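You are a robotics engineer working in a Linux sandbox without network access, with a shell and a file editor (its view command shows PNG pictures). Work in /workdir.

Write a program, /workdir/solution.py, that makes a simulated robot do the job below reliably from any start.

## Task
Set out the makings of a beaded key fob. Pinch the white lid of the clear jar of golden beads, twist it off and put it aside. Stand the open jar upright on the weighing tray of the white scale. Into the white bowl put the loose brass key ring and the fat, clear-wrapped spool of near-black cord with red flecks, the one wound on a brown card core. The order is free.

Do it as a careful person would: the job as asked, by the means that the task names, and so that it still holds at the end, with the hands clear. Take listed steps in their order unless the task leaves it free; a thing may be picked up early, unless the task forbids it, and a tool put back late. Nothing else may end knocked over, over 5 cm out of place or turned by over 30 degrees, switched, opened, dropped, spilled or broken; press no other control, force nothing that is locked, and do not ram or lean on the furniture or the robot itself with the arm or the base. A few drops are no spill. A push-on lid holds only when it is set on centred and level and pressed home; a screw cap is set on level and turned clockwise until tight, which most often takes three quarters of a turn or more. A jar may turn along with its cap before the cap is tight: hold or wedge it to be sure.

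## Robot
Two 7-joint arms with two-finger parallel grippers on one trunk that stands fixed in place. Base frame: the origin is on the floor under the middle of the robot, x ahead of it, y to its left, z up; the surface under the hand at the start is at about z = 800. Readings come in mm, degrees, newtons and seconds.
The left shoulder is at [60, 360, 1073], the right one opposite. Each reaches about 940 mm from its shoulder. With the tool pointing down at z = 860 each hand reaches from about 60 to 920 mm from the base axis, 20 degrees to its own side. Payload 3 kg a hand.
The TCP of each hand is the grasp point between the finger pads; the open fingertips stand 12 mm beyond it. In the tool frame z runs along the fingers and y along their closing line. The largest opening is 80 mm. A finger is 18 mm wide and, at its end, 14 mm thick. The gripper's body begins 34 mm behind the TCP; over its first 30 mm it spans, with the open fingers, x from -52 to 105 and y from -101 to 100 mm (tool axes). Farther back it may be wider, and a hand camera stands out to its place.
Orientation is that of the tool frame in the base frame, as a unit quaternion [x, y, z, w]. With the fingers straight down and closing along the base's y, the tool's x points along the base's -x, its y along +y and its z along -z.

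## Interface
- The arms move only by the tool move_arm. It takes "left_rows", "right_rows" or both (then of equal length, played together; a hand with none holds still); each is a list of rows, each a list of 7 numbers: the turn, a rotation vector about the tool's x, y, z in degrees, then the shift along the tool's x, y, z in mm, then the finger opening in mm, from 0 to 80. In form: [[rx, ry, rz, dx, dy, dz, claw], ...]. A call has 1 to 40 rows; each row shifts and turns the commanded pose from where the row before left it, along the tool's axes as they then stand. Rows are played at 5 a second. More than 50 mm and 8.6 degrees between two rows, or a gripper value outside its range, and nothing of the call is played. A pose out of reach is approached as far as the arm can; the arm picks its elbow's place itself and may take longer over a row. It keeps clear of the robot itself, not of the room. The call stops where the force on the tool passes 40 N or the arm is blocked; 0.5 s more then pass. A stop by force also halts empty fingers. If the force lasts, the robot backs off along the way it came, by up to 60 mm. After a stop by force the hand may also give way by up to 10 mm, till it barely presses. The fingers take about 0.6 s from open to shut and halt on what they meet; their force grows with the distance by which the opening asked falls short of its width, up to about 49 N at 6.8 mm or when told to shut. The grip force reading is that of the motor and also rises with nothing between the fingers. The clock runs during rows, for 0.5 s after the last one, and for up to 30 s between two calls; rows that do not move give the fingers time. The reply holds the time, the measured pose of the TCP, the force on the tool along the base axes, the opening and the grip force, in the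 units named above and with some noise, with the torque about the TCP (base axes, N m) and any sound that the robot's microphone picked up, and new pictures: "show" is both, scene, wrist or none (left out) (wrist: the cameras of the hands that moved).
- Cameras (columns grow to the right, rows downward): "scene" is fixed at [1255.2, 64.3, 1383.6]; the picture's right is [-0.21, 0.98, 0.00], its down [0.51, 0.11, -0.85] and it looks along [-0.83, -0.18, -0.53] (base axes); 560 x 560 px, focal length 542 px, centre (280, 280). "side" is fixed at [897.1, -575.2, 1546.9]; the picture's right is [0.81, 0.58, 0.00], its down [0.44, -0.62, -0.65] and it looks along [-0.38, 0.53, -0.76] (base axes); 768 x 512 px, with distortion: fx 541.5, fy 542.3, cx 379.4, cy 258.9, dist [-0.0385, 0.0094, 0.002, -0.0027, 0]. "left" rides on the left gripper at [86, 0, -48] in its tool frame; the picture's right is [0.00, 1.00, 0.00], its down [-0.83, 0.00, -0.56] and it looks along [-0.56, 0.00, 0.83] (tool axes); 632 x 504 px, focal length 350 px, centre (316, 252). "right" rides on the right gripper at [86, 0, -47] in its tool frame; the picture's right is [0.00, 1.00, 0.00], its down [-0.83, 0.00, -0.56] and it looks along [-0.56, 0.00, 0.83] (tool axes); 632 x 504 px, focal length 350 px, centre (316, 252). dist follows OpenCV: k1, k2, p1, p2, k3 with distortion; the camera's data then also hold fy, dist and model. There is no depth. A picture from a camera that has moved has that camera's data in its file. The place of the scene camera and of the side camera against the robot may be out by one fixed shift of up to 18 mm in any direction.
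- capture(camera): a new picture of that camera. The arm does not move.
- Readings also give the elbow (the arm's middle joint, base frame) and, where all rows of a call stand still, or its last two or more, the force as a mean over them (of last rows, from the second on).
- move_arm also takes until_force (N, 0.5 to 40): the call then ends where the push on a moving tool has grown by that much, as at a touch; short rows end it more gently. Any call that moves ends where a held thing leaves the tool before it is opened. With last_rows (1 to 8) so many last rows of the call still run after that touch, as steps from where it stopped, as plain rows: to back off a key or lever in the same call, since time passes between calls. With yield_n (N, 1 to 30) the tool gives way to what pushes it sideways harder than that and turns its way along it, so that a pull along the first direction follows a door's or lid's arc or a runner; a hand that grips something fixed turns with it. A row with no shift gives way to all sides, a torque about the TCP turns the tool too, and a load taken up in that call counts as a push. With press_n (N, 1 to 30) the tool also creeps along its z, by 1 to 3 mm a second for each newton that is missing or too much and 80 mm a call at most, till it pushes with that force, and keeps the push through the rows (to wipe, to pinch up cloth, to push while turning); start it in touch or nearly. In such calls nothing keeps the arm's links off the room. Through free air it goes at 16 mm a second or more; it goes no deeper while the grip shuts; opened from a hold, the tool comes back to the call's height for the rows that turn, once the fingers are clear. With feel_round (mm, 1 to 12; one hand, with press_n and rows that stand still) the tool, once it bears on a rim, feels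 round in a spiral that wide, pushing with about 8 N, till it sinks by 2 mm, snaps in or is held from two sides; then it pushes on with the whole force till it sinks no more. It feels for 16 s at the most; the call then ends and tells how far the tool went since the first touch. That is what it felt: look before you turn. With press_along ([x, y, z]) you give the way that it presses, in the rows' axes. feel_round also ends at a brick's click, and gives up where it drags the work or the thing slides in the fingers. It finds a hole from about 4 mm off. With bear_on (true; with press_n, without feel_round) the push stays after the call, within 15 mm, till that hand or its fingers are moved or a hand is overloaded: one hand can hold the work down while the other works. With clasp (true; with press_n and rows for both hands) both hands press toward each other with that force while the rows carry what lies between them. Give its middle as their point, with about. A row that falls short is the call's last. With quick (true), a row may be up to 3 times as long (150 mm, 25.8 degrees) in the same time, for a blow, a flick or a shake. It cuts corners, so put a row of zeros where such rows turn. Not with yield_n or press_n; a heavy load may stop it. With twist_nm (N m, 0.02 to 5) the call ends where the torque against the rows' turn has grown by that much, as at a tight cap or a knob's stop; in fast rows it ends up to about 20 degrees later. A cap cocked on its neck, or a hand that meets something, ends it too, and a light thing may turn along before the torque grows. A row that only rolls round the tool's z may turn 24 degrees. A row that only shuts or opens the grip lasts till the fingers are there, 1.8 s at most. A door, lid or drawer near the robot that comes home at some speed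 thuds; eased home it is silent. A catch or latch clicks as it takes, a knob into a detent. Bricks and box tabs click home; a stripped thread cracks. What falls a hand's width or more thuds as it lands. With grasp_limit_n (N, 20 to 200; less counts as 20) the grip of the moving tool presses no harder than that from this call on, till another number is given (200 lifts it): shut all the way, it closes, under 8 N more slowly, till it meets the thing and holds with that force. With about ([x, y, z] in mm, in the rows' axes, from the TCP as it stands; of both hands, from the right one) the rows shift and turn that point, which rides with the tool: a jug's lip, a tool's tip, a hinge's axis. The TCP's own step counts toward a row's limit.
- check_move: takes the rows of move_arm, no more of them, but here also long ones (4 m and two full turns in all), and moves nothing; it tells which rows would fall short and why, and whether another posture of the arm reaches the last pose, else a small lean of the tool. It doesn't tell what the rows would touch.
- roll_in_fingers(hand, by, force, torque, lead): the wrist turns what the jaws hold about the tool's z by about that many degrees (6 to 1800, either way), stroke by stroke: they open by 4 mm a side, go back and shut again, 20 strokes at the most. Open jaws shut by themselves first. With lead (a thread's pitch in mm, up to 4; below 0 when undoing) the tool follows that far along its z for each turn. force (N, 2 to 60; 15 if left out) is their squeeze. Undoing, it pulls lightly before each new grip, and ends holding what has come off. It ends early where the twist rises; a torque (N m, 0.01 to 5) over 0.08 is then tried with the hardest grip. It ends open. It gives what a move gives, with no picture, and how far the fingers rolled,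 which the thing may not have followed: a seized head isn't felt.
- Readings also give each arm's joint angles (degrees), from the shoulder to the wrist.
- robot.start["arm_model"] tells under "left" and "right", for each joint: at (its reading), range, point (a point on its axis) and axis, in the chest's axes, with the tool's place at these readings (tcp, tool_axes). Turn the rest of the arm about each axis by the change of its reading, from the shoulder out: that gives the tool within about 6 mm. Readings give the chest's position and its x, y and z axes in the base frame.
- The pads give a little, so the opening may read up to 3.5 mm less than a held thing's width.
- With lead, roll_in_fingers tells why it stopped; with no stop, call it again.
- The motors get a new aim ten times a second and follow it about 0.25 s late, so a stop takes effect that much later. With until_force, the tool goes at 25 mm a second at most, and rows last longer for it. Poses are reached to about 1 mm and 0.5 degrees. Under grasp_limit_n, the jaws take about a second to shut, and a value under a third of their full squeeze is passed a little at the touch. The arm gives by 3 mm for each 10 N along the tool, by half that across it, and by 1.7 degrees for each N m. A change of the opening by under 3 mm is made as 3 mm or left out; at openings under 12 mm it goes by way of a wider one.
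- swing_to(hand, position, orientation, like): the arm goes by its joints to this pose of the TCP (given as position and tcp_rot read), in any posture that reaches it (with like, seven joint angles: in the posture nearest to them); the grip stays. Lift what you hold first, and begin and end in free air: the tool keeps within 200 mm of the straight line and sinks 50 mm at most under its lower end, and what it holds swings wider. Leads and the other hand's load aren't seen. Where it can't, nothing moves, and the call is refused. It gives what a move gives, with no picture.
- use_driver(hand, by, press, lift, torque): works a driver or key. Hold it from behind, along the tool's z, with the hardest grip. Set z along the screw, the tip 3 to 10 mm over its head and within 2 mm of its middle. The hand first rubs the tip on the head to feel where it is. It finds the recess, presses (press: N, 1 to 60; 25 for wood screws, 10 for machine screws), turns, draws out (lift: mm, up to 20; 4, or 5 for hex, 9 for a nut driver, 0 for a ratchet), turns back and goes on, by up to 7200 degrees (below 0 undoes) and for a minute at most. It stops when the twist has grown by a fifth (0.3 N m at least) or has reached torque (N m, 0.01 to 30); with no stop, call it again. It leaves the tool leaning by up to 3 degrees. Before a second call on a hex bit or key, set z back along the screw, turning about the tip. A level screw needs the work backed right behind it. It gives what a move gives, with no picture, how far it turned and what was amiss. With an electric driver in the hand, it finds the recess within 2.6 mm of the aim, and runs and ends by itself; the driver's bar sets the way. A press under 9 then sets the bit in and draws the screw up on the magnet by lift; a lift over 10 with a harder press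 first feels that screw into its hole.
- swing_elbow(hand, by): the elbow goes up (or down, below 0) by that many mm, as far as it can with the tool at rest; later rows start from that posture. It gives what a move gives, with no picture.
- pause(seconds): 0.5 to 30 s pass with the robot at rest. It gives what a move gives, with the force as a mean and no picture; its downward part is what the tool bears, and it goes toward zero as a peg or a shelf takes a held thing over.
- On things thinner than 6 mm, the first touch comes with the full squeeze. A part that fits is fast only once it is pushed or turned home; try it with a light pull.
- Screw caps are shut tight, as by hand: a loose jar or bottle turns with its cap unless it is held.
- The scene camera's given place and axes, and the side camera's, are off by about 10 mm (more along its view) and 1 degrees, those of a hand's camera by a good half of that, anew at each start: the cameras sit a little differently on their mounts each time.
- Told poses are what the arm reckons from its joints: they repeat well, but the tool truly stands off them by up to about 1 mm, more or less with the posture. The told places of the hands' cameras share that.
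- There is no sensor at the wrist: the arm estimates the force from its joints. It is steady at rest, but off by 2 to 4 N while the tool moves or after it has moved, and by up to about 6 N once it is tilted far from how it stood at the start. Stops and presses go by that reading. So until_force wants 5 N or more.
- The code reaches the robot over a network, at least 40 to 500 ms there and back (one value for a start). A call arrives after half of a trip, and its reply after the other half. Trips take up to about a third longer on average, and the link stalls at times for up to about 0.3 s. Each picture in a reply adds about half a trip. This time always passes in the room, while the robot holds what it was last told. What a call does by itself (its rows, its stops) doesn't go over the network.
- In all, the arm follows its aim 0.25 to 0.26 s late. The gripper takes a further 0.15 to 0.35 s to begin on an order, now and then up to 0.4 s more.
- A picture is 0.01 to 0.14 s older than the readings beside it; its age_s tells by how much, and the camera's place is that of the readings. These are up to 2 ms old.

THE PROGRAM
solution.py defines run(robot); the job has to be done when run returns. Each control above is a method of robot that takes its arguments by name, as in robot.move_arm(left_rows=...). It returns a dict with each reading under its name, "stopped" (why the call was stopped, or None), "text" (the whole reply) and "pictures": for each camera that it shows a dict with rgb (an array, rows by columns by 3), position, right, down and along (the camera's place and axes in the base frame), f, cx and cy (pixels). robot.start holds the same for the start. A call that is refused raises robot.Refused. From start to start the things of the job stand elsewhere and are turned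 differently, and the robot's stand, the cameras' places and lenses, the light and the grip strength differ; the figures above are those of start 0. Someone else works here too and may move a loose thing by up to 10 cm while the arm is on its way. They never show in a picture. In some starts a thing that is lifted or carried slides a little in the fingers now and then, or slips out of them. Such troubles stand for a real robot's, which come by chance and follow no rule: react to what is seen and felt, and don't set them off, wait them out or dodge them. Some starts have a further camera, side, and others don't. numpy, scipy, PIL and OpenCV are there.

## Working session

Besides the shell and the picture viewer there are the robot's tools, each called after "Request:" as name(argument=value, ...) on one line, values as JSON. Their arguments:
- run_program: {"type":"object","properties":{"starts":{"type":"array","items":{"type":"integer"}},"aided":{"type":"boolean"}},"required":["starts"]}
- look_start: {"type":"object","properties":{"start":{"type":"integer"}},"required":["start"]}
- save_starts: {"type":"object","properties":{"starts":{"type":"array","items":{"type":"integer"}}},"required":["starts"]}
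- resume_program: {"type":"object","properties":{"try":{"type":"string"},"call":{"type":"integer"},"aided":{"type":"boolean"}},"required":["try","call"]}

Start 0 reads:
t: 0.0
left_position: [565.7, 99.0, 1079.5]
left_tcp_rot: [0.0, 1.0, 0.0, 0.0]
left_wrist_force: [0.0, 0.0, 0.0]
left_wrist_torque: [0.0, 0.0, 0.0]
left_opening: 80.0
left_grip_force: 0.0
left_joint angles: [21.7, 3.3, 5.8, 113.1, -0.4, 63.6, 27.6]
left_elbow: [150.1, 315.0, 1384.0]
right_position: [523.6, -363.7, 1178.2]
right_tcp_rot: [0.0, 1.0, 0.0, 0.0]
right_wrist_force: [0.0, 0.0, 0.0]
right_wrist_torque: [0.0, 0.0, 0.0]
right_opening: 80.0
right_grip_force: 0.1
right_joint angles: [-0.1, -17.6, -0.3, 121.8, -0.1, 75.8, -0.4]
right_elbow: [43.1, -359.9, 1399.0]
chest position: [-0.1, -0.1, 1073.1]
chest axes: [[1.0, 0.0, 0.0], [0.0, 1.0, 0.0], [0.0, 0.0, 1.0]]
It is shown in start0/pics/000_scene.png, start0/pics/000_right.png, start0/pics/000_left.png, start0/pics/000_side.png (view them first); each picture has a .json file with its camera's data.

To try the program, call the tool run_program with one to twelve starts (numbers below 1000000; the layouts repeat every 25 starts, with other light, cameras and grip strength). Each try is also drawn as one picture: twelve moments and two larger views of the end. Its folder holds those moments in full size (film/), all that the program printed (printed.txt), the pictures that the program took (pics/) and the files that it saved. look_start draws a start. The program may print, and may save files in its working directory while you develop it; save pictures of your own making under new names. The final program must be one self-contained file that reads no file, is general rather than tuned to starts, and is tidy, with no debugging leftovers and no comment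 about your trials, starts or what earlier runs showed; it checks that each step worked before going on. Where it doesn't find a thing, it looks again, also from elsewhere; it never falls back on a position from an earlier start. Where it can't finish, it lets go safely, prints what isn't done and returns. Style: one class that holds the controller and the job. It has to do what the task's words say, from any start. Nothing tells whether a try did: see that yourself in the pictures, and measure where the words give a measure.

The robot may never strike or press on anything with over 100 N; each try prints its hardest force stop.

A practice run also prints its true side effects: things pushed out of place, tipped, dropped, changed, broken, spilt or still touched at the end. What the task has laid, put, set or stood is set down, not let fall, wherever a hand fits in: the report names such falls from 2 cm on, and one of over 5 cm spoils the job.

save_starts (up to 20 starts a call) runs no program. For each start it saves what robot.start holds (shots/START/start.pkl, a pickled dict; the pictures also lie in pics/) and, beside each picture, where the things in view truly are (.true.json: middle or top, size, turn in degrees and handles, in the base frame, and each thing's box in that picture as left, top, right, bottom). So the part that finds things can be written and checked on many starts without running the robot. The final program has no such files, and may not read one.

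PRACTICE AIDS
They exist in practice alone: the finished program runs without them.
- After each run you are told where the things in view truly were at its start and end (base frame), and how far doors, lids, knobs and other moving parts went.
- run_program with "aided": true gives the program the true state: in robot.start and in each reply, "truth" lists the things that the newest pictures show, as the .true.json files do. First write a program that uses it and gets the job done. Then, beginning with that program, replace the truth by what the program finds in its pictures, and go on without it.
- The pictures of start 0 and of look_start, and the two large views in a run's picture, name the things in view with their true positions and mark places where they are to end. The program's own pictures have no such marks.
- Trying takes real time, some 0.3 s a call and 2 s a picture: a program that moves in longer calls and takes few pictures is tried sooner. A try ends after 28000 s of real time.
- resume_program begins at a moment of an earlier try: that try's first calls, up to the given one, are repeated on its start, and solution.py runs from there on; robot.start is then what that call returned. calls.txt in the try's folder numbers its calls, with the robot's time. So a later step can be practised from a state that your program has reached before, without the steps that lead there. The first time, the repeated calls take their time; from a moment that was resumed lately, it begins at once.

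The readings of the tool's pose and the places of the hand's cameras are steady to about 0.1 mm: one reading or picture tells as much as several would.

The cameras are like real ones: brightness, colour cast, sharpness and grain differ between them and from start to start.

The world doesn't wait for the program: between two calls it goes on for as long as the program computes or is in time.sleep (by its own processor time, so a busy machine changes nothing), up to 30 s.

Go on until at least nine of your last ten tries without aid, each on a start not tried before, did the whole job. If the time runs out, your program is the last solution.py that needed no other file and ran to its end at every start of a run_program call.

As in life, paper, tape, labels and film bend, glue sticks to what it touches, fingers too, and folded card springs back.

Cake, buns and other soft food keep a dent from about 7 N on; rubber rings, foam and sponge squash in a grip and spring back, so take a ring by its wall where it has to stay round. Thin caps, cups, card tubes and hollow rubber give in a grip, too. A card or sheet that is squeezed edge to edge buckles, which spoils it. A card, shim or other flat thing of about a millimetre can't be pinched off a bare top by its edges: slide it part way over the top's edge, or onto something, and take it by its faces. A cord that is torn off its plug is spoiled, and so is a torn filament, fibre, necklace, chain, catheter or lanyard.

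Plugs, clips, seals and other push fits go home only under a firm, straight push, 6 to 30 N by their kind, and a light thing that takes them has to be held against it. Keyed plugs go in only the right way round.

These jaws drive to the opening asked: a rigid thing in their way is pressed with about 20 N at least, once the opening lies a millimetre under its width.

```bash
cd /workdir; ls -laR . | head -50; for f in start0/pics/*.json; do echo $f; cat $f; echo; done; nproc; free -g; python3 -V; pip list 2>/dev/null
```

```text
.:
total 16
drwxr-xr-x  4 agent agent 4096 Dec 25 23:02 .
drwxr-xr-x 22 root  root  4096 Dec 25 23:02 ..
drwxr-xr-x  2 agent agent 4096 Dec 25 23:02 pics
drwxr-xr-x  3 agent agent 4096 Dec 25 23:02 start0

./pics:
total 8
drwxr-xr-x 2 agent agent 4096 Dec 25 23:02 .
drwxr-xr-x 4 agent agent 4096 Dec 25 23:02 ..

./start0:
total 12
drwxr-xr-x 3 agent agent 4096 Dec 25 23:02 .
drwxr-xr-x 4 agent agent 4096 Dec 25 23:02 ..
drwxr-xr-x 2 agent agent 4096 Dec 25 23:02 pics

./start0/pics:
total 2028
drwxr-xr-x 2 agent agent   4096 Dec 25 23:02 .
drwxr-xr-x 3 agent agent   4096 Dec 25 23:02 ..
-rw-r--r-- 1 agent agent    193 Jan  1  1970 000_left.json
-rw-r--r-- 1 agent agent 499539 Jan  1  1970 000_left.png
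-rw-r--r-- 1 agent agent    195 Jan  1  1970 000_right.json
-rw-r--r-- 1 agent agent 413998 Jan  1  1970 000_right.png
-rw-r--r-- 1 agent agent    196 Jan  1  1970 000_scene.json
-rw-r--r-- 1 agent agent 501874 Jan  1  1970 000_scene.png
-rw-r--r-- 1 agent agent    273 Jan  1  1970 000_side.json
-rw-r--r-- 1 agent agent 628001 Jan  1  1970 000_side.png
start0/pics/000_left.json
{"position": [479.8, 99.9, 1127.4], "right": [-0.0001, 1.0, -0.002], "down": [0.8272, 0.0011, 0.5619], "along": [0.5619, -0.0016, -0.8272], "f": 349.5, "cx": 316.0, "cy": 252.0, "age_s": 0.026}
start0/pics/000_right.json
{"position": [437.3, -363.3, 1223.8], "right": [0.0003, 1.0, -0.0012], "down": [0.8267, 0.0005, 0.5627], "along": [0.5627, -0.0012, -0.8267], "f": 349.5, "cx": 316.0, "cy": 252.0, "age_s": 0.049}
start0/pics/000_scene.json
{"position": [1255.2, 64.3, 1383.6], "right": [-0.2136, 0.9769, 0.0], "down": [0.5144, 0.1125, -0.8501], "along": [-0.8305, -0.1816, -0.5266], "f": 541.9, "cx": 280.0, "cy": 280.0, "age_s": 0.115}
start0/pics/000_side.json
{"position": [897.1, -575.2, 1546.9], "right": [0.8127, 0.5827, 0.0], "down": [0.4415, -0.6157, -0.6527], "along": [-0.3803, 0.5304, -0.7576], "f": 541.5, "cx": 379.4, "cy": 258.9, "fy": 542.3, "dist": [-0.0385, 0.0094, 0.002, -0.0027, 0], "model": "radial", "age_s": 0.12}
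2
               total        used        free      shared  buff/cache   available
Mem:               3           0           3           0           0           3
Swap:              0           0           0
Python 3.13.15
```

View /workdir/start0/pics/000_scene.png

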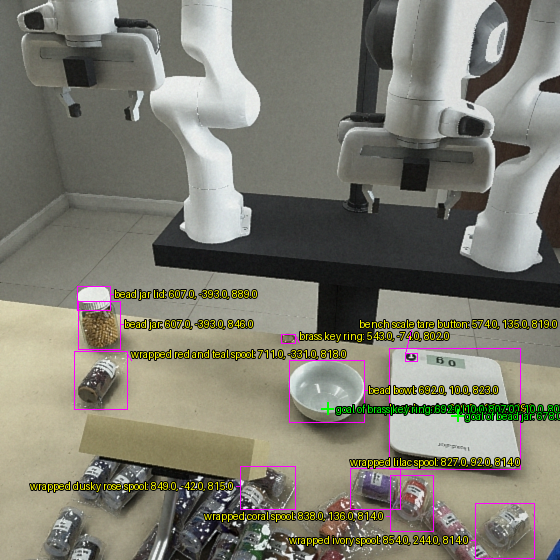

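View /workdir/start0/pics/000_right.png

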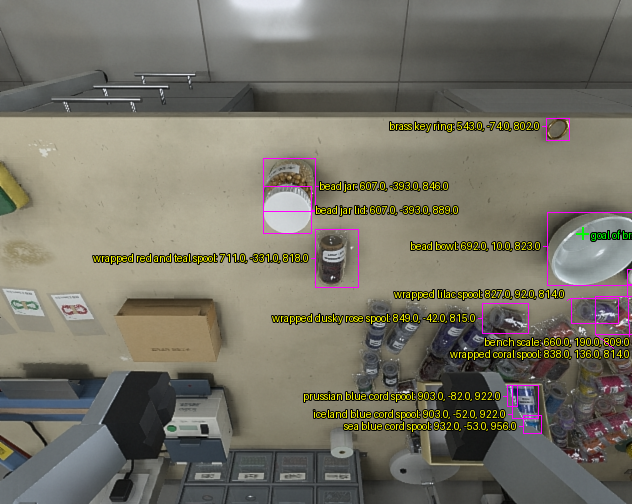

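View /workdir/start0/pics/000_left.png

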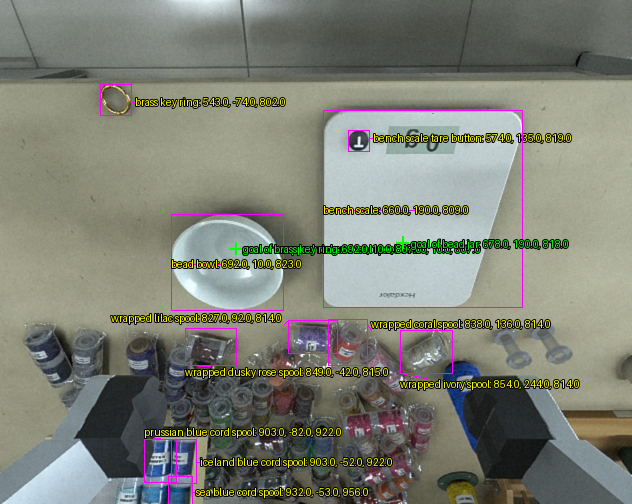

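View /workdir/start0/pics/000_side.png

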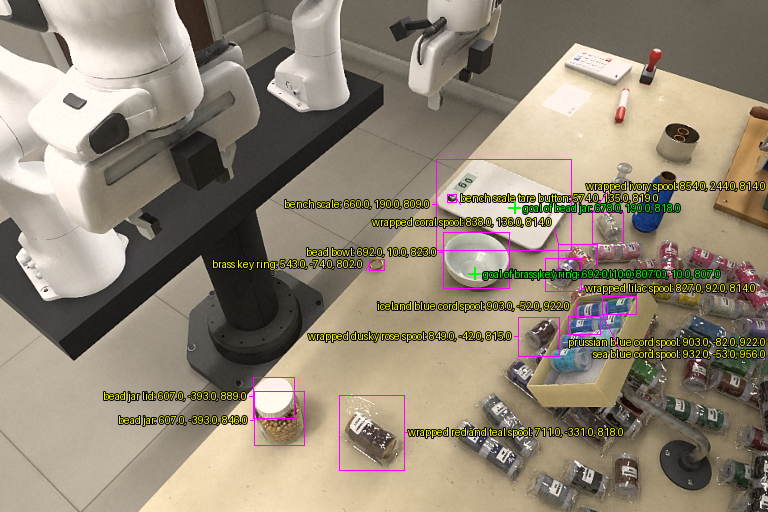

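Request:
save_starts(starts=[0,1,2,3,4,5,6,7,8,9,10,11,12,13,14,15,16,17,18,19])

```text
shots/0: start.pkl, pics/000_scene.true.json, pics/000_right.true.json, pics/000_left.true.json, pics/000_side.true.json
shots/1: start.pkl, pics/000_scene.true.json, pics/000_right.true.json, pics/000_left.true.json, pics/000_side.true.json
shots/2: start.pkl, pics/000_scene.true.json, pics/000_right.true.json, pics/000_left.true.json, pics/000_side.true.json
shots/3: start.pkl, pics/000_scene.true.json, pics/000_right.true.json, pics/000_left.true.json, pics/000_side.true.json
shots/4: start.pkl, pics/000_scene.true.json, pics/000_right.true.json, pics/000_left.true.json, pics/000_side.true.json
shots/5: start.pkl, pics/000_scene.true.json, pics/000_right.true.json, pics/000_left.true.json, pics/000_side.true.json
shots/6: start.pkl, pics/000_scene.true.json, pics/000_right.true.json, pics/000_left.true.json, pics/000_side.true.json
shots/7: start.pkl, pics/000_scene.true.json, pics/000_right.true.json, pics/000_left.true.json, pics/000_side.true.json
shots/8: start.pkl, pics/000_scene.true.json, pics/000_right.true.json, pics/000_left.true.json, pics/000_side.true.json
shots/9: start.pkl, pics/000_scene.true.json, pics/000_right.true.json, pics/000_left.true.json, pics/000_side.true.json
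shots/10: start.pkl, pics/000_scene.true.json, pics/000_right.true.json, pics/000_left.true.json, pics/000_side.true.json
shots/11: start.pkl, pics/000_scene.true.json, pics/000_right.true.json, pics/000_left.true.json, pics/000_side.true.json
shots/12: start.pkl, pics/000_scene.true.json, pics/000_right.true.json, pics/000_left.true.json, pics/000_side.true.json
shots/13: start.pkl, pics/000_scene.true.json, pics/000_right.true.json, pics/000_left.true.json, pics/000_side.true.json
shots/14: start.pkl, pics/000_scene.true.json, pics/000_right.true.json, pics/000_left.true.json, pics/000_side.true.json
shots/15: start.pkl, pics/000_scene.true.json, pics/000_right.true.json, pics/000_left.true.json, pics/000_side.true.json
shots/16: start.pkl, pics/000_scene.true.json, pics/000_right.true.json, pics/000_left.true.json, pics/000_side.true.json
shots/17: start.pkl, pics/000_scene.true.json, pics/000_right.true.json, pics/000_left.true.json, pics/000_side.true.json
shots/18: start.pkl, pics/000_scene.true.json, pics/000_right.true.json, pics/000_left.true.json, pics/000_side.true.json
shots/19: start.pkl, pics/000_scene.true.json, pics/000_right.true.json, pics/000_left.true.json, pics/000_side.true.json
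```

```bash
cd /workdir; ls -R shots/0 shots/1; cat shots/0/pics/000_left.true.json; echo; python3 -c "
import pickle
s=pickle.load(open('shots/0/start.pkl','rb'))
for k,v in s.items():
    if k=='pictures':
        for c,p in v.items(): print(c,{a:(b.shape if a=='rgb' else b) for a,b in p.items()})
    else: print(k,v)
"; python3 -c "
import numpy,scipy,cv2,PIL;print(numpy.__version__,scipy.__version__,cv2.__version__,PIL.__version__)
"; python3 -c "import torch"; python3 -c "import sklearn"; python3 -c "import matplotlib"; which gcc g++ cc
```

```text
shots/0:
pics
start.pkl

shots/0/pics:
000_left.json
000_left.png
000_left.true.json
000_right.json
000_right.png
000_right.true.json
000_scene.json
000_scene.png
000_scene.true.json
000_side.json
000_side.png
000_side.true.json

shots/1:
pics
start.pkl

shots/1/pics:
000_left.json
000_left.png
000_left.true.json
000_right.json
000_right.png
000_right.true.json
000_scene.json
000_scene.png
000_scene.true.json
000_side.json
000_side.png
000_side.true.json
{"time_s": 0.0, "things": [{"name": "bead jar", "centre": [607.0, -393.0, 846.0], "size": [60.0, 60.0, 93.0], "yaw": -58.0, "tilt": 0, "foot_top_z": [800.0, 893.0]}, {"name": "wrapped red and teal spool", "centre": [711.0, -331.0, 818.0], "size": [56.0, 37.0, 90.0], "yaw": -90.0, "tilt": 90, "foot_top_z": [800.0, 837.0]}, {"name": "bead bowl", "top": [692.0, 10.0, 807.0], "size": [47.0, 47.0], "yaw": -104.0}, {"name": "brass key ring", "centre": [543.0, -74.0, 802.0], "size": [25.0, 25.0, 3.0], "yaw": 144.0, "tilt": 0, "foot_top_z": [800.0, 803.0], "box": [100, 84, 131, 115]}, {"name": "bench scale pan", "top": [678.0, 190.0, 818.0], "size": [146.0, 140.0], "yaw": -90.0}, {"name": "bench scale tare button", "centre": [574.0, 135.0, 819.0], "handles": [[574.0, 135.0, 821.0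]], "moves": "slides", "axis": [0.0, 0.0, -1.0], "now": -0.0, "shut_open": [0.0, 2.0], "box": [348, 130, 369, 151]}, {"name": "bench scale", "centre": [660.0, 190.0, 809.0], "size": [170.0, 220.0, 18.0], "yaw": -90.0, "tilt": 0, "foot_top_z": [800.0, 818.0], "box": [323, 110, 522, 307]}, {"name": "bead jar lid", "centre": [607.0, -393.0, 889.0], "size": [51.0, 51.0, 15.0], "yaw": -58.0, "tilt": 0, "foot_top_z": [881.0, 896.0]}, {"name": "bead bowl", "centre": [692.0, 10.0, 823.0], "size": [110.0, 107.0, 46.0], "yaw": -104.0, "tilt": 0, "foot_top_z": [800.0, 846.0], "box": [171, 214, 283, 310]}, {"name": "wrapped lilac spool", "centre": [827.0, 92.0, 814.0], "size": [29.0, 29.0, 44.0], "yaw": 174.0, "tilt": 90, "foot_top_z": [800.0, 829.0], "box": [288, 320, 337, 353]}, {"name": "wrapped coral spool", "centre": [838.0, 136.0, 814.0], "size": [29.0, 29.0, 44.0], "yaw": 72.0, "tilt": 90, "foot_top_z": [800.0, 829.0], "box": [328, 319, 367, 365]}, {"name": "iceland blue cord spool", "centre": [903.0, -52.0, 922.0], "size": [29.0, 29.0, 44.0], "yaw": -90.0, "tilt": 40, "foot_top_z": [895.0, 948.0], "box": [171, 439, 196, 483]}, {"name": "prussian blue cord spool", "centre": [903.0, -82.0, 922.0], "size": [29.0, 29.0, 44.0], "yaw": -90.0, "tilt": 40, "foot_top_z": [895.0, 948.0], "box": [144, 439, 176, 482]}, {"name": "wrapped dusky rose spool", "centre": [849.0, -42.0, 815.0], "size": [38.0, 30.0, 56.0], "yaw": -17.0, "tilt": 90, "foot_top_z": [798.0, 832.0], "box": [185, 328, 236, 365]}, {"name": "sea blue cord spool", "centre": [932.0, -53.0, 956.0], "size": [29.0, 29.0, 44.0], "yaw": -90.0, "tilt": 40, "foot_top_z": [929.0, 982.0], "box": [168, 476, 192, 504]}, {"name": "wrapped ivory spool", "centre": [854.0, 244.0, 814.0], "size": [29.0, 29.0, 44.0], "yaw": 46.0, "tilt":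 90, "foot_top_z": [800.0, 829.0], "box": [400, 330, 452, 373]}]}
stopped None
text t: 0.0
left_position: [565.7, 99.0, 1079.5]
left_tcp_rot: [0.0, 1.0, 0.0, 0.0]
left_wrist_force: [0.0, 0.0, 0.0]
left_wrist_torque: [0.0, 0.0, 0.0]
left_opening: 80.0
left_grip_force: 0.0
left_joint angles: [21.7, 3.3, 5.8, 113.1, -0.4, 63.6, 27.6]
left_elbow: [150.1, 315.0, 1384.0]
right_position: [523.6, -363.7, 1178.2]
right_tcp_rot: [0.0, 1.0, 0.0, 0.0]
right_wrist_force: [0.0, 0.0, 0.0]
right_wrist_torque: [0.0, 0.0, 0.0]
right_opening: 80.0
right_grip_force: 0.1
right_joint angles: [-0.1, -17.6, -0.3, 121.8, -0.1, 75.8, -0.4]
right_elbow: [43.1, -359.9, 1399.0]
chest position: [-0.1, -0.1, 1073.1]
chest axes: [[1.0, 0.0, 0.0], [0.0, 1.0, 0.0], [0.0, 0.0, 1.0]]
t 0.0
left_position [565.7, 99.0, 1079.5]
left_tcp_rot [0.0, 1.0, 0.0, 0.0]
left_wrist_force [0.0, 0.0, 0.0]
left_wrist_torque [0.0, 0.0, 0.0]
left_opening 80.0
left_grip_force 0.0
left_joint angles [21.7, 3.3, 5.8, 113.1, -0.4, 63.6, 27.6]
left_elbow [150.1, 315.0, 1384.0]
right_position [523.6, -363.7, 1178.2]
right_tcp_rot [0.0, 1.0, 0.0, 0.0]
right_wrist_force [0.0, 0.0, 0.0]
right_wrist_torque [0.0, 0.0, 0.0]
right_opening 80.0
right_grip_force 0.1
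right_joint angles [-0.1, -17.6, -0.3, 121.8, -0.1, 75.8, -0.4]
right_elbow [43.1, -359.9, 1399.0]
chest position [-0.1, -0.1, 1073.1]
chest axes [[1.0, 0.0, 0.0], [0.0, 1.0, 0.0], [0.0, 0.0, 1.0]]
scene {'position': array([1255.2,   64.3, 1383.6]), 'right': array([-0.2136,  0.9769,  0.    ]), 'down': array([ 0.5144,  0.1125, -0.8501]), 'along': array([-0.8305, -0.1816, -0.5266]), 'f': 541.9, 'cx': 280.0, 'cy': 280.0, 'age_s': 0.115, 'rgb': (560, 560, 3)}
right {'position': array([ 437.3, -363.3, 1223.8]), 'right': array([ 3.0e-04,  1.0e+00, -1.2e-03]), 'down': array([8.267e-01, 5.000e-04, 5.627e-01]), 'along': array([ 0.5627, -0.0012, -0.8267]), 'f': 349.5, 'cx': 316.0, 'cy': 252.0, 'age_s': 0.049, 'rgb': (504, 632, 3)}
left {'position': array([ 479.8,   99.9, 1127.4]), 'right': array([-1.e-04,  1.e+00, -2.e-03]), 'down': array([0.8272, 0.0011, 0.5619]), 'along': array([ 0.5619, -0.0016, -0.8272]), 'f': 349.5, 'cx': 316.0, 'cy': 252.0, 'age_s': 0.026, 'rgb': (504, 632, 3)}
side {'position': array([ 897.1, -575.2, 1546.9]), 'right': array([0.8127, 0.5827, 0.    ]), 'down': array([ 0.4415, -0.6157, -0.6527]), 'along': array([-0.3803,  0.5304, -0.7576]), 'f': 541.5, 'cx': 379.4, 'cy': 258.9, 'fy': 542.3, 'dist': array([-0.0385,  0.0094,  0.002 , -0.0027,  0.    ]), 'model': 'radial', 'age_s': 0.12, 'rgb': (512, 768, 3)}
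arm_model {'left': {'at': [21.66, 3.35, 5.76, 113.11, -0.36, 63.61, 27.56], 'range': [[-164.0, 164.0], [-99.0, 99.0], [-164.0, 164.0], [6.0, 174.0], [-164.0, 164.0], [-33.0, 179.0], [-209.0, 119.0]], 'point': [[60.0, 360.0, 0.0], [60.0, 360.0, 0.0], [77.1, 353.2, 315.5], [150.2, 315.3, 310.7], [487.8, 139.6, 213.6], [487.8, 139.6, 213.6], [565.8, 98.8, 106.5]], 'axis': [[0.0, 0.0, -1.0], [0.3691, 0.9294, 0.0], [-0.0543, 0.0215, -0.9983], [0.4603, 0.8877, -0.0059], [-0.7937, 0.4145, 0.4452], [0.4628, 0.8865, -0.0003], [0.0008, -0.0001, 1.0]], 'slides': [False, False, False, False, False, False, False], 'tcp': [565.7, 98.9, 6.5], 'tool_axes': [[-1.0, 0.0001, 0.0008], [0.0001, 1.0, 0.0001], [-0.0008, 0.0001, -1.0]]}, 'right': {'at': [-0.08, -17.61, -0.35, 121.78, -0.07, 75.81, -0.36], 'range': [[-164.0, 164.0], [-99.0, 99.0], [-164.0, 164.0], [6.0, 174.0], [-164.0, 164.0], [-33.0, 179.0], [-209.0, 119.0]], 'point': [[60.0, -360.0, 0.0], [60.0, -360.0, 0.0], [-35.6, -359.9, 301.2], [43.1, -360.5, 326.2], [435.6, -363.3, 312.1], [435.6, -363.3, 312.1], [523.6, -363.8, 205.2]], 'axis': [[0.0, 0.0, 1.0], [0.0014, 1.0, 0.0], [-0.3025, 0.0004, 0.9532], [0.0072, 1.0, 0.0018], [0.9695, -0.0065, -0.2448], [0.0068, 1.0, 0.0006], [0.0003, 0.0006, -1.0]], 'slides': [False, False, False, False, False, False, False], 'tcp': [523.6, -363.7, 105.2], 'tool_axes': [[-1.0, 0.0006, -0.0003], [0.0006, 1.0, 0.0006], [0.0003, 0.0006, -1.0]]}}
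2.3.5 1.16.1 4.12.0 12.3.0Traceback (most recent call last):
  File "<string>", line 1, in <module>
    import torch
ModuleNotFoundError: No module named 'torch'
Traceback (most recent call last):
  File "<string>", line 1, in <module>
    import sklearn
ModuleNotFoundError: No module named 'sklearn'
Traceback (most recent call last):
  File "<string>", line 1, in <module>
    import matplotlib
ModuleNotFoundError: No module named 'matplotlib'
which: no gcc in (/usr/local/sbin:/usr/local/bin:/usr/sbin:/usr/bin:/sbin:/bin)
which: no g++ in (/usr/local/sbin:/usr/local/bin:/usr/sbin:/usr/bin:/sbin:/bin)
which: no cc in (/usr/local/sbin:/usr/local/bin:/usr/sbin:/usr/bin:/sbin:/bin)
```

Request:
save_starts(starts=[20,21,22,23,24,25,26,27,28,29,30,31,32,33,34,35,36,37,38,39])

```text
shots/20: start.pkl, pics/000_scene.true.json, pics/000_right.true.json, pics/000_left.true.json, pics/000_side.true.json
shots/21: start.pkl, pics/000_scene.true.json, pics/000_right.true.json, pics/000_left.true.json, pics/000_side.true.json
shots/22: start.pkl, pics/000_scene.true.json, pics/000_right.true.json, pics/000_left.true.json, pics/000_side.true.json
shots/23: start.pkl, pics/000_scene.true.json, pics/000_right.true.json, pics/000_left.true.json, pics/000_side.true.json
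shots/24: start.pkl, pics/000_scene.true.json, pics/000_right.true.json, pics/000_left.true.json, pics/000_side.true.json
shots/25: start.pkl, pics/000_scene.true.json, pics/000_right.true.json, pics/000_left.true.json, pics/000_side.true.json
shots/26: start.pkl, pics/000_scene.true.json, pics/000_right.true.json, pics/000_left.true.json, pics/000_side.true.json
shots/27: start.pkl, pics/000_scene.true.json, pics/000_right.true.json, pics/000_left.true.json, pics/000_side.true.json
shots/28: start.pkl, pics/000_scene.true.json, pics/000_right.true.json, pics/000_left.true.json, pics/000_side.true.json
shots/29: start.pkl, pics/000_scene.true.json, pics/000_right.true.json, pics/000_left.true.json, pics/000_side.true.json
shots/30: start.pkl, pics/000_scene.true.json, pics/000_right.true.json, pics/000_left.true.json, pics/000_side.true.json
shots/31: start.pkl, pics/000_scene.true.json, pics/000_right.true.json, pics/000_left.true.json, pics/000_side.true.json
shots/32: start.pkl, pics/000_scene.true.json, pics/000_right.true.json, pics/000_left.true.json, pics/000_side.true.json
shots/33: start.pkl, pics/000_scene.true.json, pics/000_right.true.json, pics/000_left.true.json, pics/000_side.true.json
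shots/34: start.pkl, pics/000_scene.true.json, pics/000_right.true.json, pics/000_left.true.json, pics/000_side.true.json
shots/35: start.pkl, pics/000_scene.true.json, pics/000_right.true.json, pics/000_left.true.json, pics/000_side.true.json
shots/36: start.pkl, pics/000_scene.true.json, pics/000_right.true.json, pics/000_left.true.json, pics/000_side.true.json
shots/37: start.pkl, pics/000_scene.true.json, pics/000_right.true.json, pics/000_left.true.json, pics/000_side.true.json
shots/38: start.pkl, pics/000_scene.true.json, pics/000_right.true.json, pics/000_left.true.json, pics/000_side.true.json
shots/39: start.pkl, pics/000_scene.true.json, pics/000_right.true.json, pics/000_left.true.json, pics/000_side.true.json
```

```bash
cd /workdir; mkdir -p dev; cat > dev/tab.py <<'E'
import json,glob,pickle,sys,os
def truth(s):
    T={}
    for f in glob.glob(f'/workdir/shots/{s}/pics/*.true.json'):
        for t in json.load(open(f))['things']:
            k=t['name']+('_top' if 'top' in t else '')
            T[k]=t
    return T
if __name__=='__main__':
  for s in range(40):
    T=truth(s)
    st=pickle.load(open(f'/workdir/shots/{s}/start.pkl','rb'))
    def g(n):
        t=T.get(n)
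        if not t: return '--'
        return '(%4.0f %4.0f %3.0f y%4.0f)'%(*t.get('centre',t.get('top')),t['yaw'])
    print(s,'J',g('bead jar'),'S',g('wrapped red and teal spool'),'R',g('brass key ring'),'B',g('bead bowl'),'Sc',g('bench scale'),list(st['pictures']) [3:], st['left_position'],st['right_position'])
E
python3 dev/tab.py
```

```text
0 J ( 607 -393 846 y -58) S ( 711 -331 818 y -90) R ( 543  -74 802 y 144) B ( 692   10 823 y-104) Sc ( 660  190 809 y -90) ['side'] [565.7, 99.0, 1079.5] [523.6, -363.7, 1178.2]
1 J ( 690 -250 846 y -15) S ( 661 -331 818 y -90) R ( 513  -88 802 y 175) B ( 576   15 823 y-150) Sc ( 610  190 809 y -90) ['side'] [663.9, 146.5, 1116.7] [576.1, -309.1, 1080.6]
2 J ( 636 -361 846 y 100) S ( 761 -331 818 y -90) R ( 643  -92 802 y -29) B -- Sc -- ['side'] [333.2, 40.8, 1149.6] [456.3, -261.8, 1139.1]
3 J ( 616 -234 846 y 105) S ( 661 -331 818 y -90) R ( 590 -111 802 y  96) B ( 562    0 823 y -68) Sc ( 610  190 809 y -90) ['side'] [663.9, 192.1, 1093.5] [487.2, -254.0, 1137.0]
4 J ( 604 -166 846 y  13) S ( 661 -331 818 y -90) R ( 610  -90 802 y -53) B ( 631    4 823 y  37) Sc ( 610  190 809 y -90) ['side'] [484.3, 188.3, 1131.6] [557.9, -354.3, 1123.6]
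5 J ( 715 -109 846 y -86) S ( 661 -231 818 y -90) R ( 552  -17 802 y-113) B ( 544   76 823 y  -9) Sc ( 610  290 809 y -90) ['side'] [513.0, 261.7, 1114.6] [500.3, -181.1, 1161.0]
6 J ( 513  -59 846 y -40) S ( 661 -281 818 y -90) R ( 633  -42 802 y -85) B ( 605   64 823 y 163) Sc ( 610  240 809 y -90) ['side'] [634.3, 203.5, 1109.0] [455.1, -241.3, 1143.2]
7 J ( 568 -327 846 y   9) S ( 711 -281 818 y -90) R ( 671  -40 802 y 153) B ( 690   61 823 y 174) Sc ( 660  240 809 y -90) ['side'] [516.3, 188.8, 1077.9] [470.7, -309.1, 1071.4]
8 J ( 697  -98 846 y 143) S ( 711 -281 818 y -90) R ( 574  -74 802 y -93) B ( 575   48 823 y -82) Sc ( 660  240 809 y -90) ['side'] [641.4, 184.3, 1079.8] [510.1, -279.5, 1177.2]
9 J ( 649 -241 846 y -93) S ( 761 -281 818 y -90) R ( 703  -64 802 y  60) B ( 675   31 823 y 118) Sc ( 710  240 809 y -90) ['side'] [547.1, 179.7, 1157.7] [597.3, -261.2, 1109.8]
10 J ( 613 -125 846 y-131) S ( 761 -231 818 y -90) R ( 745   11 802 y  39) B ( 627  121 823 y -90) Sc ( 710  290 809 y -90) ['side'] [552.4, 197.8, 1133.8] [493.8, -168.3, 1083.7]
11 J ( 720 -199 846 y -91) S ( 761 -281 818 y -90) R ( 741  -30 802 y  53) B ( 702   72 823 y-180) Sc ( 710  240 809 y -90) ['side'] [573.1, 181.5, 1172.1] [526.6, -284.5, 1159.3]
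12 J ( 570 -204 846 y 118) S ( 711 -331 818 y -90) R ( 608 -126 802 y 144) B ( 702    3 823 y-158) Sc ( 660  190 809 y -90) ['side'] [562.7, 186.2, 1135.9] [516.9, -311.7, 1075.0]
13 J ( 680 -139 846 y-147) S ( 661 -331 818 y -90) R ( 492 -122 802 y -93) B -- Sc ( 610  190 809 y -90) ['side'] [627.1, 224.2, 1079.7] [613.4, -286.4, 1112.5]
14 J ( 606 -412 846 y -73) S ( 711 -331 818 y -90) R ( 570 -107 802 y -99) B ( 656    5 823 y 143) Sc -- ['side'] [334.1, 33.1, 1131.7] [472.8, -323.3, 1106.2]
15 J ( 636 -260 846 y -88) S ( 761 -281 818 y -90) R ( 618  -66 802 y -32) B ( 645   33 823 y  18) Sc ( 710  240 809 y -90) ['side'] [665.7, 173.8, 1092.9] [569.3, -325.6, 1072.5]
16 J ( 633 -258 846 y -59) S ( 761 -331 818 y -90) R ( 711 -126 802 y-142) B ( 682  -21 823 y  66) Sc ( 710  190 809 y -90) ['side'] [405.9, 62.2, 1083.9] [495.4, -329.1, 1118.8]
17 J ( 690  -85 846 y  29) S ( 661 -281 818 y -90) R ( 605  -73 802 y  86) B ( 567   60 823 y -49) Sc ( 610  240 809 y -90) ['side'] [540.8, 256.2, 1080.8] [528.3, -239.7, 1080.3]
18 J ( 713 -242 846 y 100) S ( 761 -331 818 y -90) R ( 611 -117 802 y 169) B ( 652   -5 823 y 138) Sc ( 710  190 809 y -90) ['side'] [556.4, 179.4, 1104.8] [457.6, -293.9, 1115.3]
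19 J ( 581 -131 846 y 126) S ( 711 -281 818 y -90) R ( 562  -40 802 y 169) B ( 648   64 823 y-127) Sc ( 660  240 809 y -90) ['side'] [501.6, 149.5, 1146.0] [484.1, -287.0, 1109.6]
20 J ( 727   -8 846 y -93) S ( 661 -281 818 y -90) R ( 527  -60 802 y  47) B ( 594   47 823 y -52) Sc ( 610  240 809 y -90) ['side'] [569.9, 261.2, 1130.9] [547.5, -265.8, 1145.3]
21 J ( 617 -213 846 y 174) S ( 711 -281 818 y -90) R ( 610  -48 802 y-158) B ( 626   73 823 y  72) Sc ( 660  240 809 y -90) ['side'] [517.8, 178.6, 1170.5] [611.9, -336.7, 1110.5]
22 J ( 673  -44 846 y  -5) S ( 661 -281 818 y -90) R ( 610  -74 802 y -82) B ( 648   71 823 y  71) Sc ( 610  240 809 y -90) ['side'] [513.3, 248.0, 1131.4] [525.3, -225.2, 1099.4]
23 J ( 578 -354 846 y   7) S ( 711 -281 818 y -90) R ( 666  -30 802 y-164) B ( 693   77 823 y   0) Sc ( 660  240 809 y -90) ['side'] [584.9, 100.8, 1146.8] [518.6, -383.3, 1165.3]
24 J ( 604 -269 846 y 140) S ( 711 -281 818 y -90) R ( 663  -31 802 y  98) B ( 672   48 823 y 167) Sc ( 660  240 809 y -90) ['side'] [641.3, 202.0, 1094.8] [610.1, -293.7, 1167.0]
25 J ( 607 -393 846 y -58) S ( 711 -331 818 y -90) R ( 543  -74 802 y 144) B ( 692   10 823 y-104) Sc ( 660  190 809 y -90) ['side'] [662.1, 127.8, 1143.1] [468.7, -287.6, 1143.4]
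26 J ( 690 -250 846 y -15) S ( 661 -331 818 y -90) R ( 513  -88 802 y 175) B ( 576   15 823 y-150) Sc ( 610  190 809 y -90) ['side'] [518.4, 82.3, 1165.9] [444.3, -325.5, 1109.3]
27 J ( 636 -361 846 y 100) S ( 761 -331 818 y -90) R ( 643  -92 802 y -29) B ( 655   18 823 y 176) Sc ( 710  190 809 y -90) ['side'] [536.0, 157.8, 1089.9] [521.1, -346.4, 1165.6]
28 J ( 616 -234 846 y 105) S ( 661 -331 818 y -90) R ( 590 -111 802 y  96) B ( 562    0 823 y -68) Sc ( 610  190 809 y -90) ['side'] [658.0, 129.0, 1139.6] [467.3, -296.9, 1090.1]
29 J ( 604 -166 846 y  13) S ( 661 -331 818 y -90) R ( 610  -90 802 y -53) B ( 631    4 823 y  37) Sc ( 610  190 809 y -90) ['side'] [661.0, 133.5, 1164.5] [477.7, -293.0, 1099.6]
30 J ( 715 -109 846 y -86) S ( 661 -231 818 y -90) R ( 552  -17 802 y-113) B ( 544   76 823 y  -9) Sc ( 610  290 809 y -90) ['side'] [585.5, 276.9, 1118.6] [524.9, -265.3, 1158.1]
31 J ( 513  -59 846 y -40) S ( 661 -281 818 y -90) R ( 633  -42 802 y -85) B ( 605   64 823 y 163) Sc ( 610  240 809 y -90) ['side'] [548.8, 225.9, 1134.0] [542.2, -189.0, 1161.7]
32 J ( 568 -327 846 y   9) S ( 711 -281 818 y -90) R ( 671  -40 802 y 153) B ( 690   61 823 y 174) Sc ( 660  240 809 y -90) ['side'] [531.7, 143.9, 1157.5] [581.0, -307.3, 1152.0]
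33 J ( 697  -98 846 y 143) S ( 711 -281 818 y -90) R ( 574  -74 802 y -93) B ( 575   48 823 y -82) Sc ( 660  240 809 y -90) ['side'] [617.2, 168.3, 1099.2] [557.3, -238.8, 1117.7]
34 J ( 649 -241 846 y -93) S ( 761 -281 818 y -90) R ( 703  -64 802 y  60) B ( 675   31 823 y 118) Sc ( 710  240 809 y -90) ['side'] [613.0, 214.9, 1102.7] [474.3, -306.6, 1112.1]
35 J ( 613 -125 846 y-131) S ( 761 -231 818 y -90) R ( 745   11 802 y  39) B ( 627  121 823 y -90) Sc ( 710  290 809 y -90) ['side'] [499.3, 256.1, 1124.6] [580.0, -189.2, 1070.5]
36 J ( 720 -199 846 y -91) S ( 761 -281 818 y -90) R ( 741  -30 802 y  53) B ( 702   72 823 y-180) Sc ( 710  240 809 y -90) ['side'] [553.0, 133.2, 1156.1] [556.0, -225.6, 1121.1]
37 J ( 570 -204 846 y 118) S ( 711 -331 818 y -90) R ( 608 -126 802 y 144) B ( 702    3 823 y-158) Sc ( 660  190 809 y -90) ['side'] [642.0, 229.1, 1093.5] [533.9, -296.2, 1173.7]
38 J ( 680 -139 846 y-147) S ( 661 -331 818 y -90) R ( 492 -122 802 y -93) B ( 553   -2 823 y -83) Sc ( 610  190 809 y -90) ['side'] [648.5, 202.2, 1089.1] [470.8, -287.6, 1111.6]
39 J ( 606 -412 846 y -73) S ( 711 -331 818 y -90) R ( 570 -107 802 y -99) B ( 656    5 823 y 143) Sc ( 660  190 809 y -90) ['side'] [408.2, 46.0, 1090.2] [522.6, -425.9, 1133.8]
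```

```bash
cd /workdir; cat > dev/mont.py <<'E'
import pickle,numpy as np,cv2,sys
cam=sys.argv[1]; ss=[int(a) for a in sys.argv[3:]]
ims=[]
for s in ss:
    st=pickle.load(open(f'/workdir/shots/{s}/start.pkl','rb'))
    im=st['pictures'][cam]['rgb'][...,::-1].copy()
    cv2.putText(im,str(s),(5,25),0,0.9,(0,255,255),2)
    ims.append(im)
n=3 if cam!='side' else 2
while len(ims)%n: ims.append(ims[0]*0)
cv2.imwrite(sys.argv[2],np.vstack([np.hstack(ims[i:i+n]) for i in range(0,len(ims),n)]))
E
python3 dev/mont.py right /tmp/a.png 1 2 3 4 5 6 7 8 9; python3 dev/mont.py side /tmp/b.png 1 2 6 13 20 22;  python3 dev/mont.py scene /tmp/c.png 1 2 6 13 20 22; python3 dev/mont.py left /tmp/d.png 1 2 3 4 5 6 7 8 9
```

```text
(no output)
```

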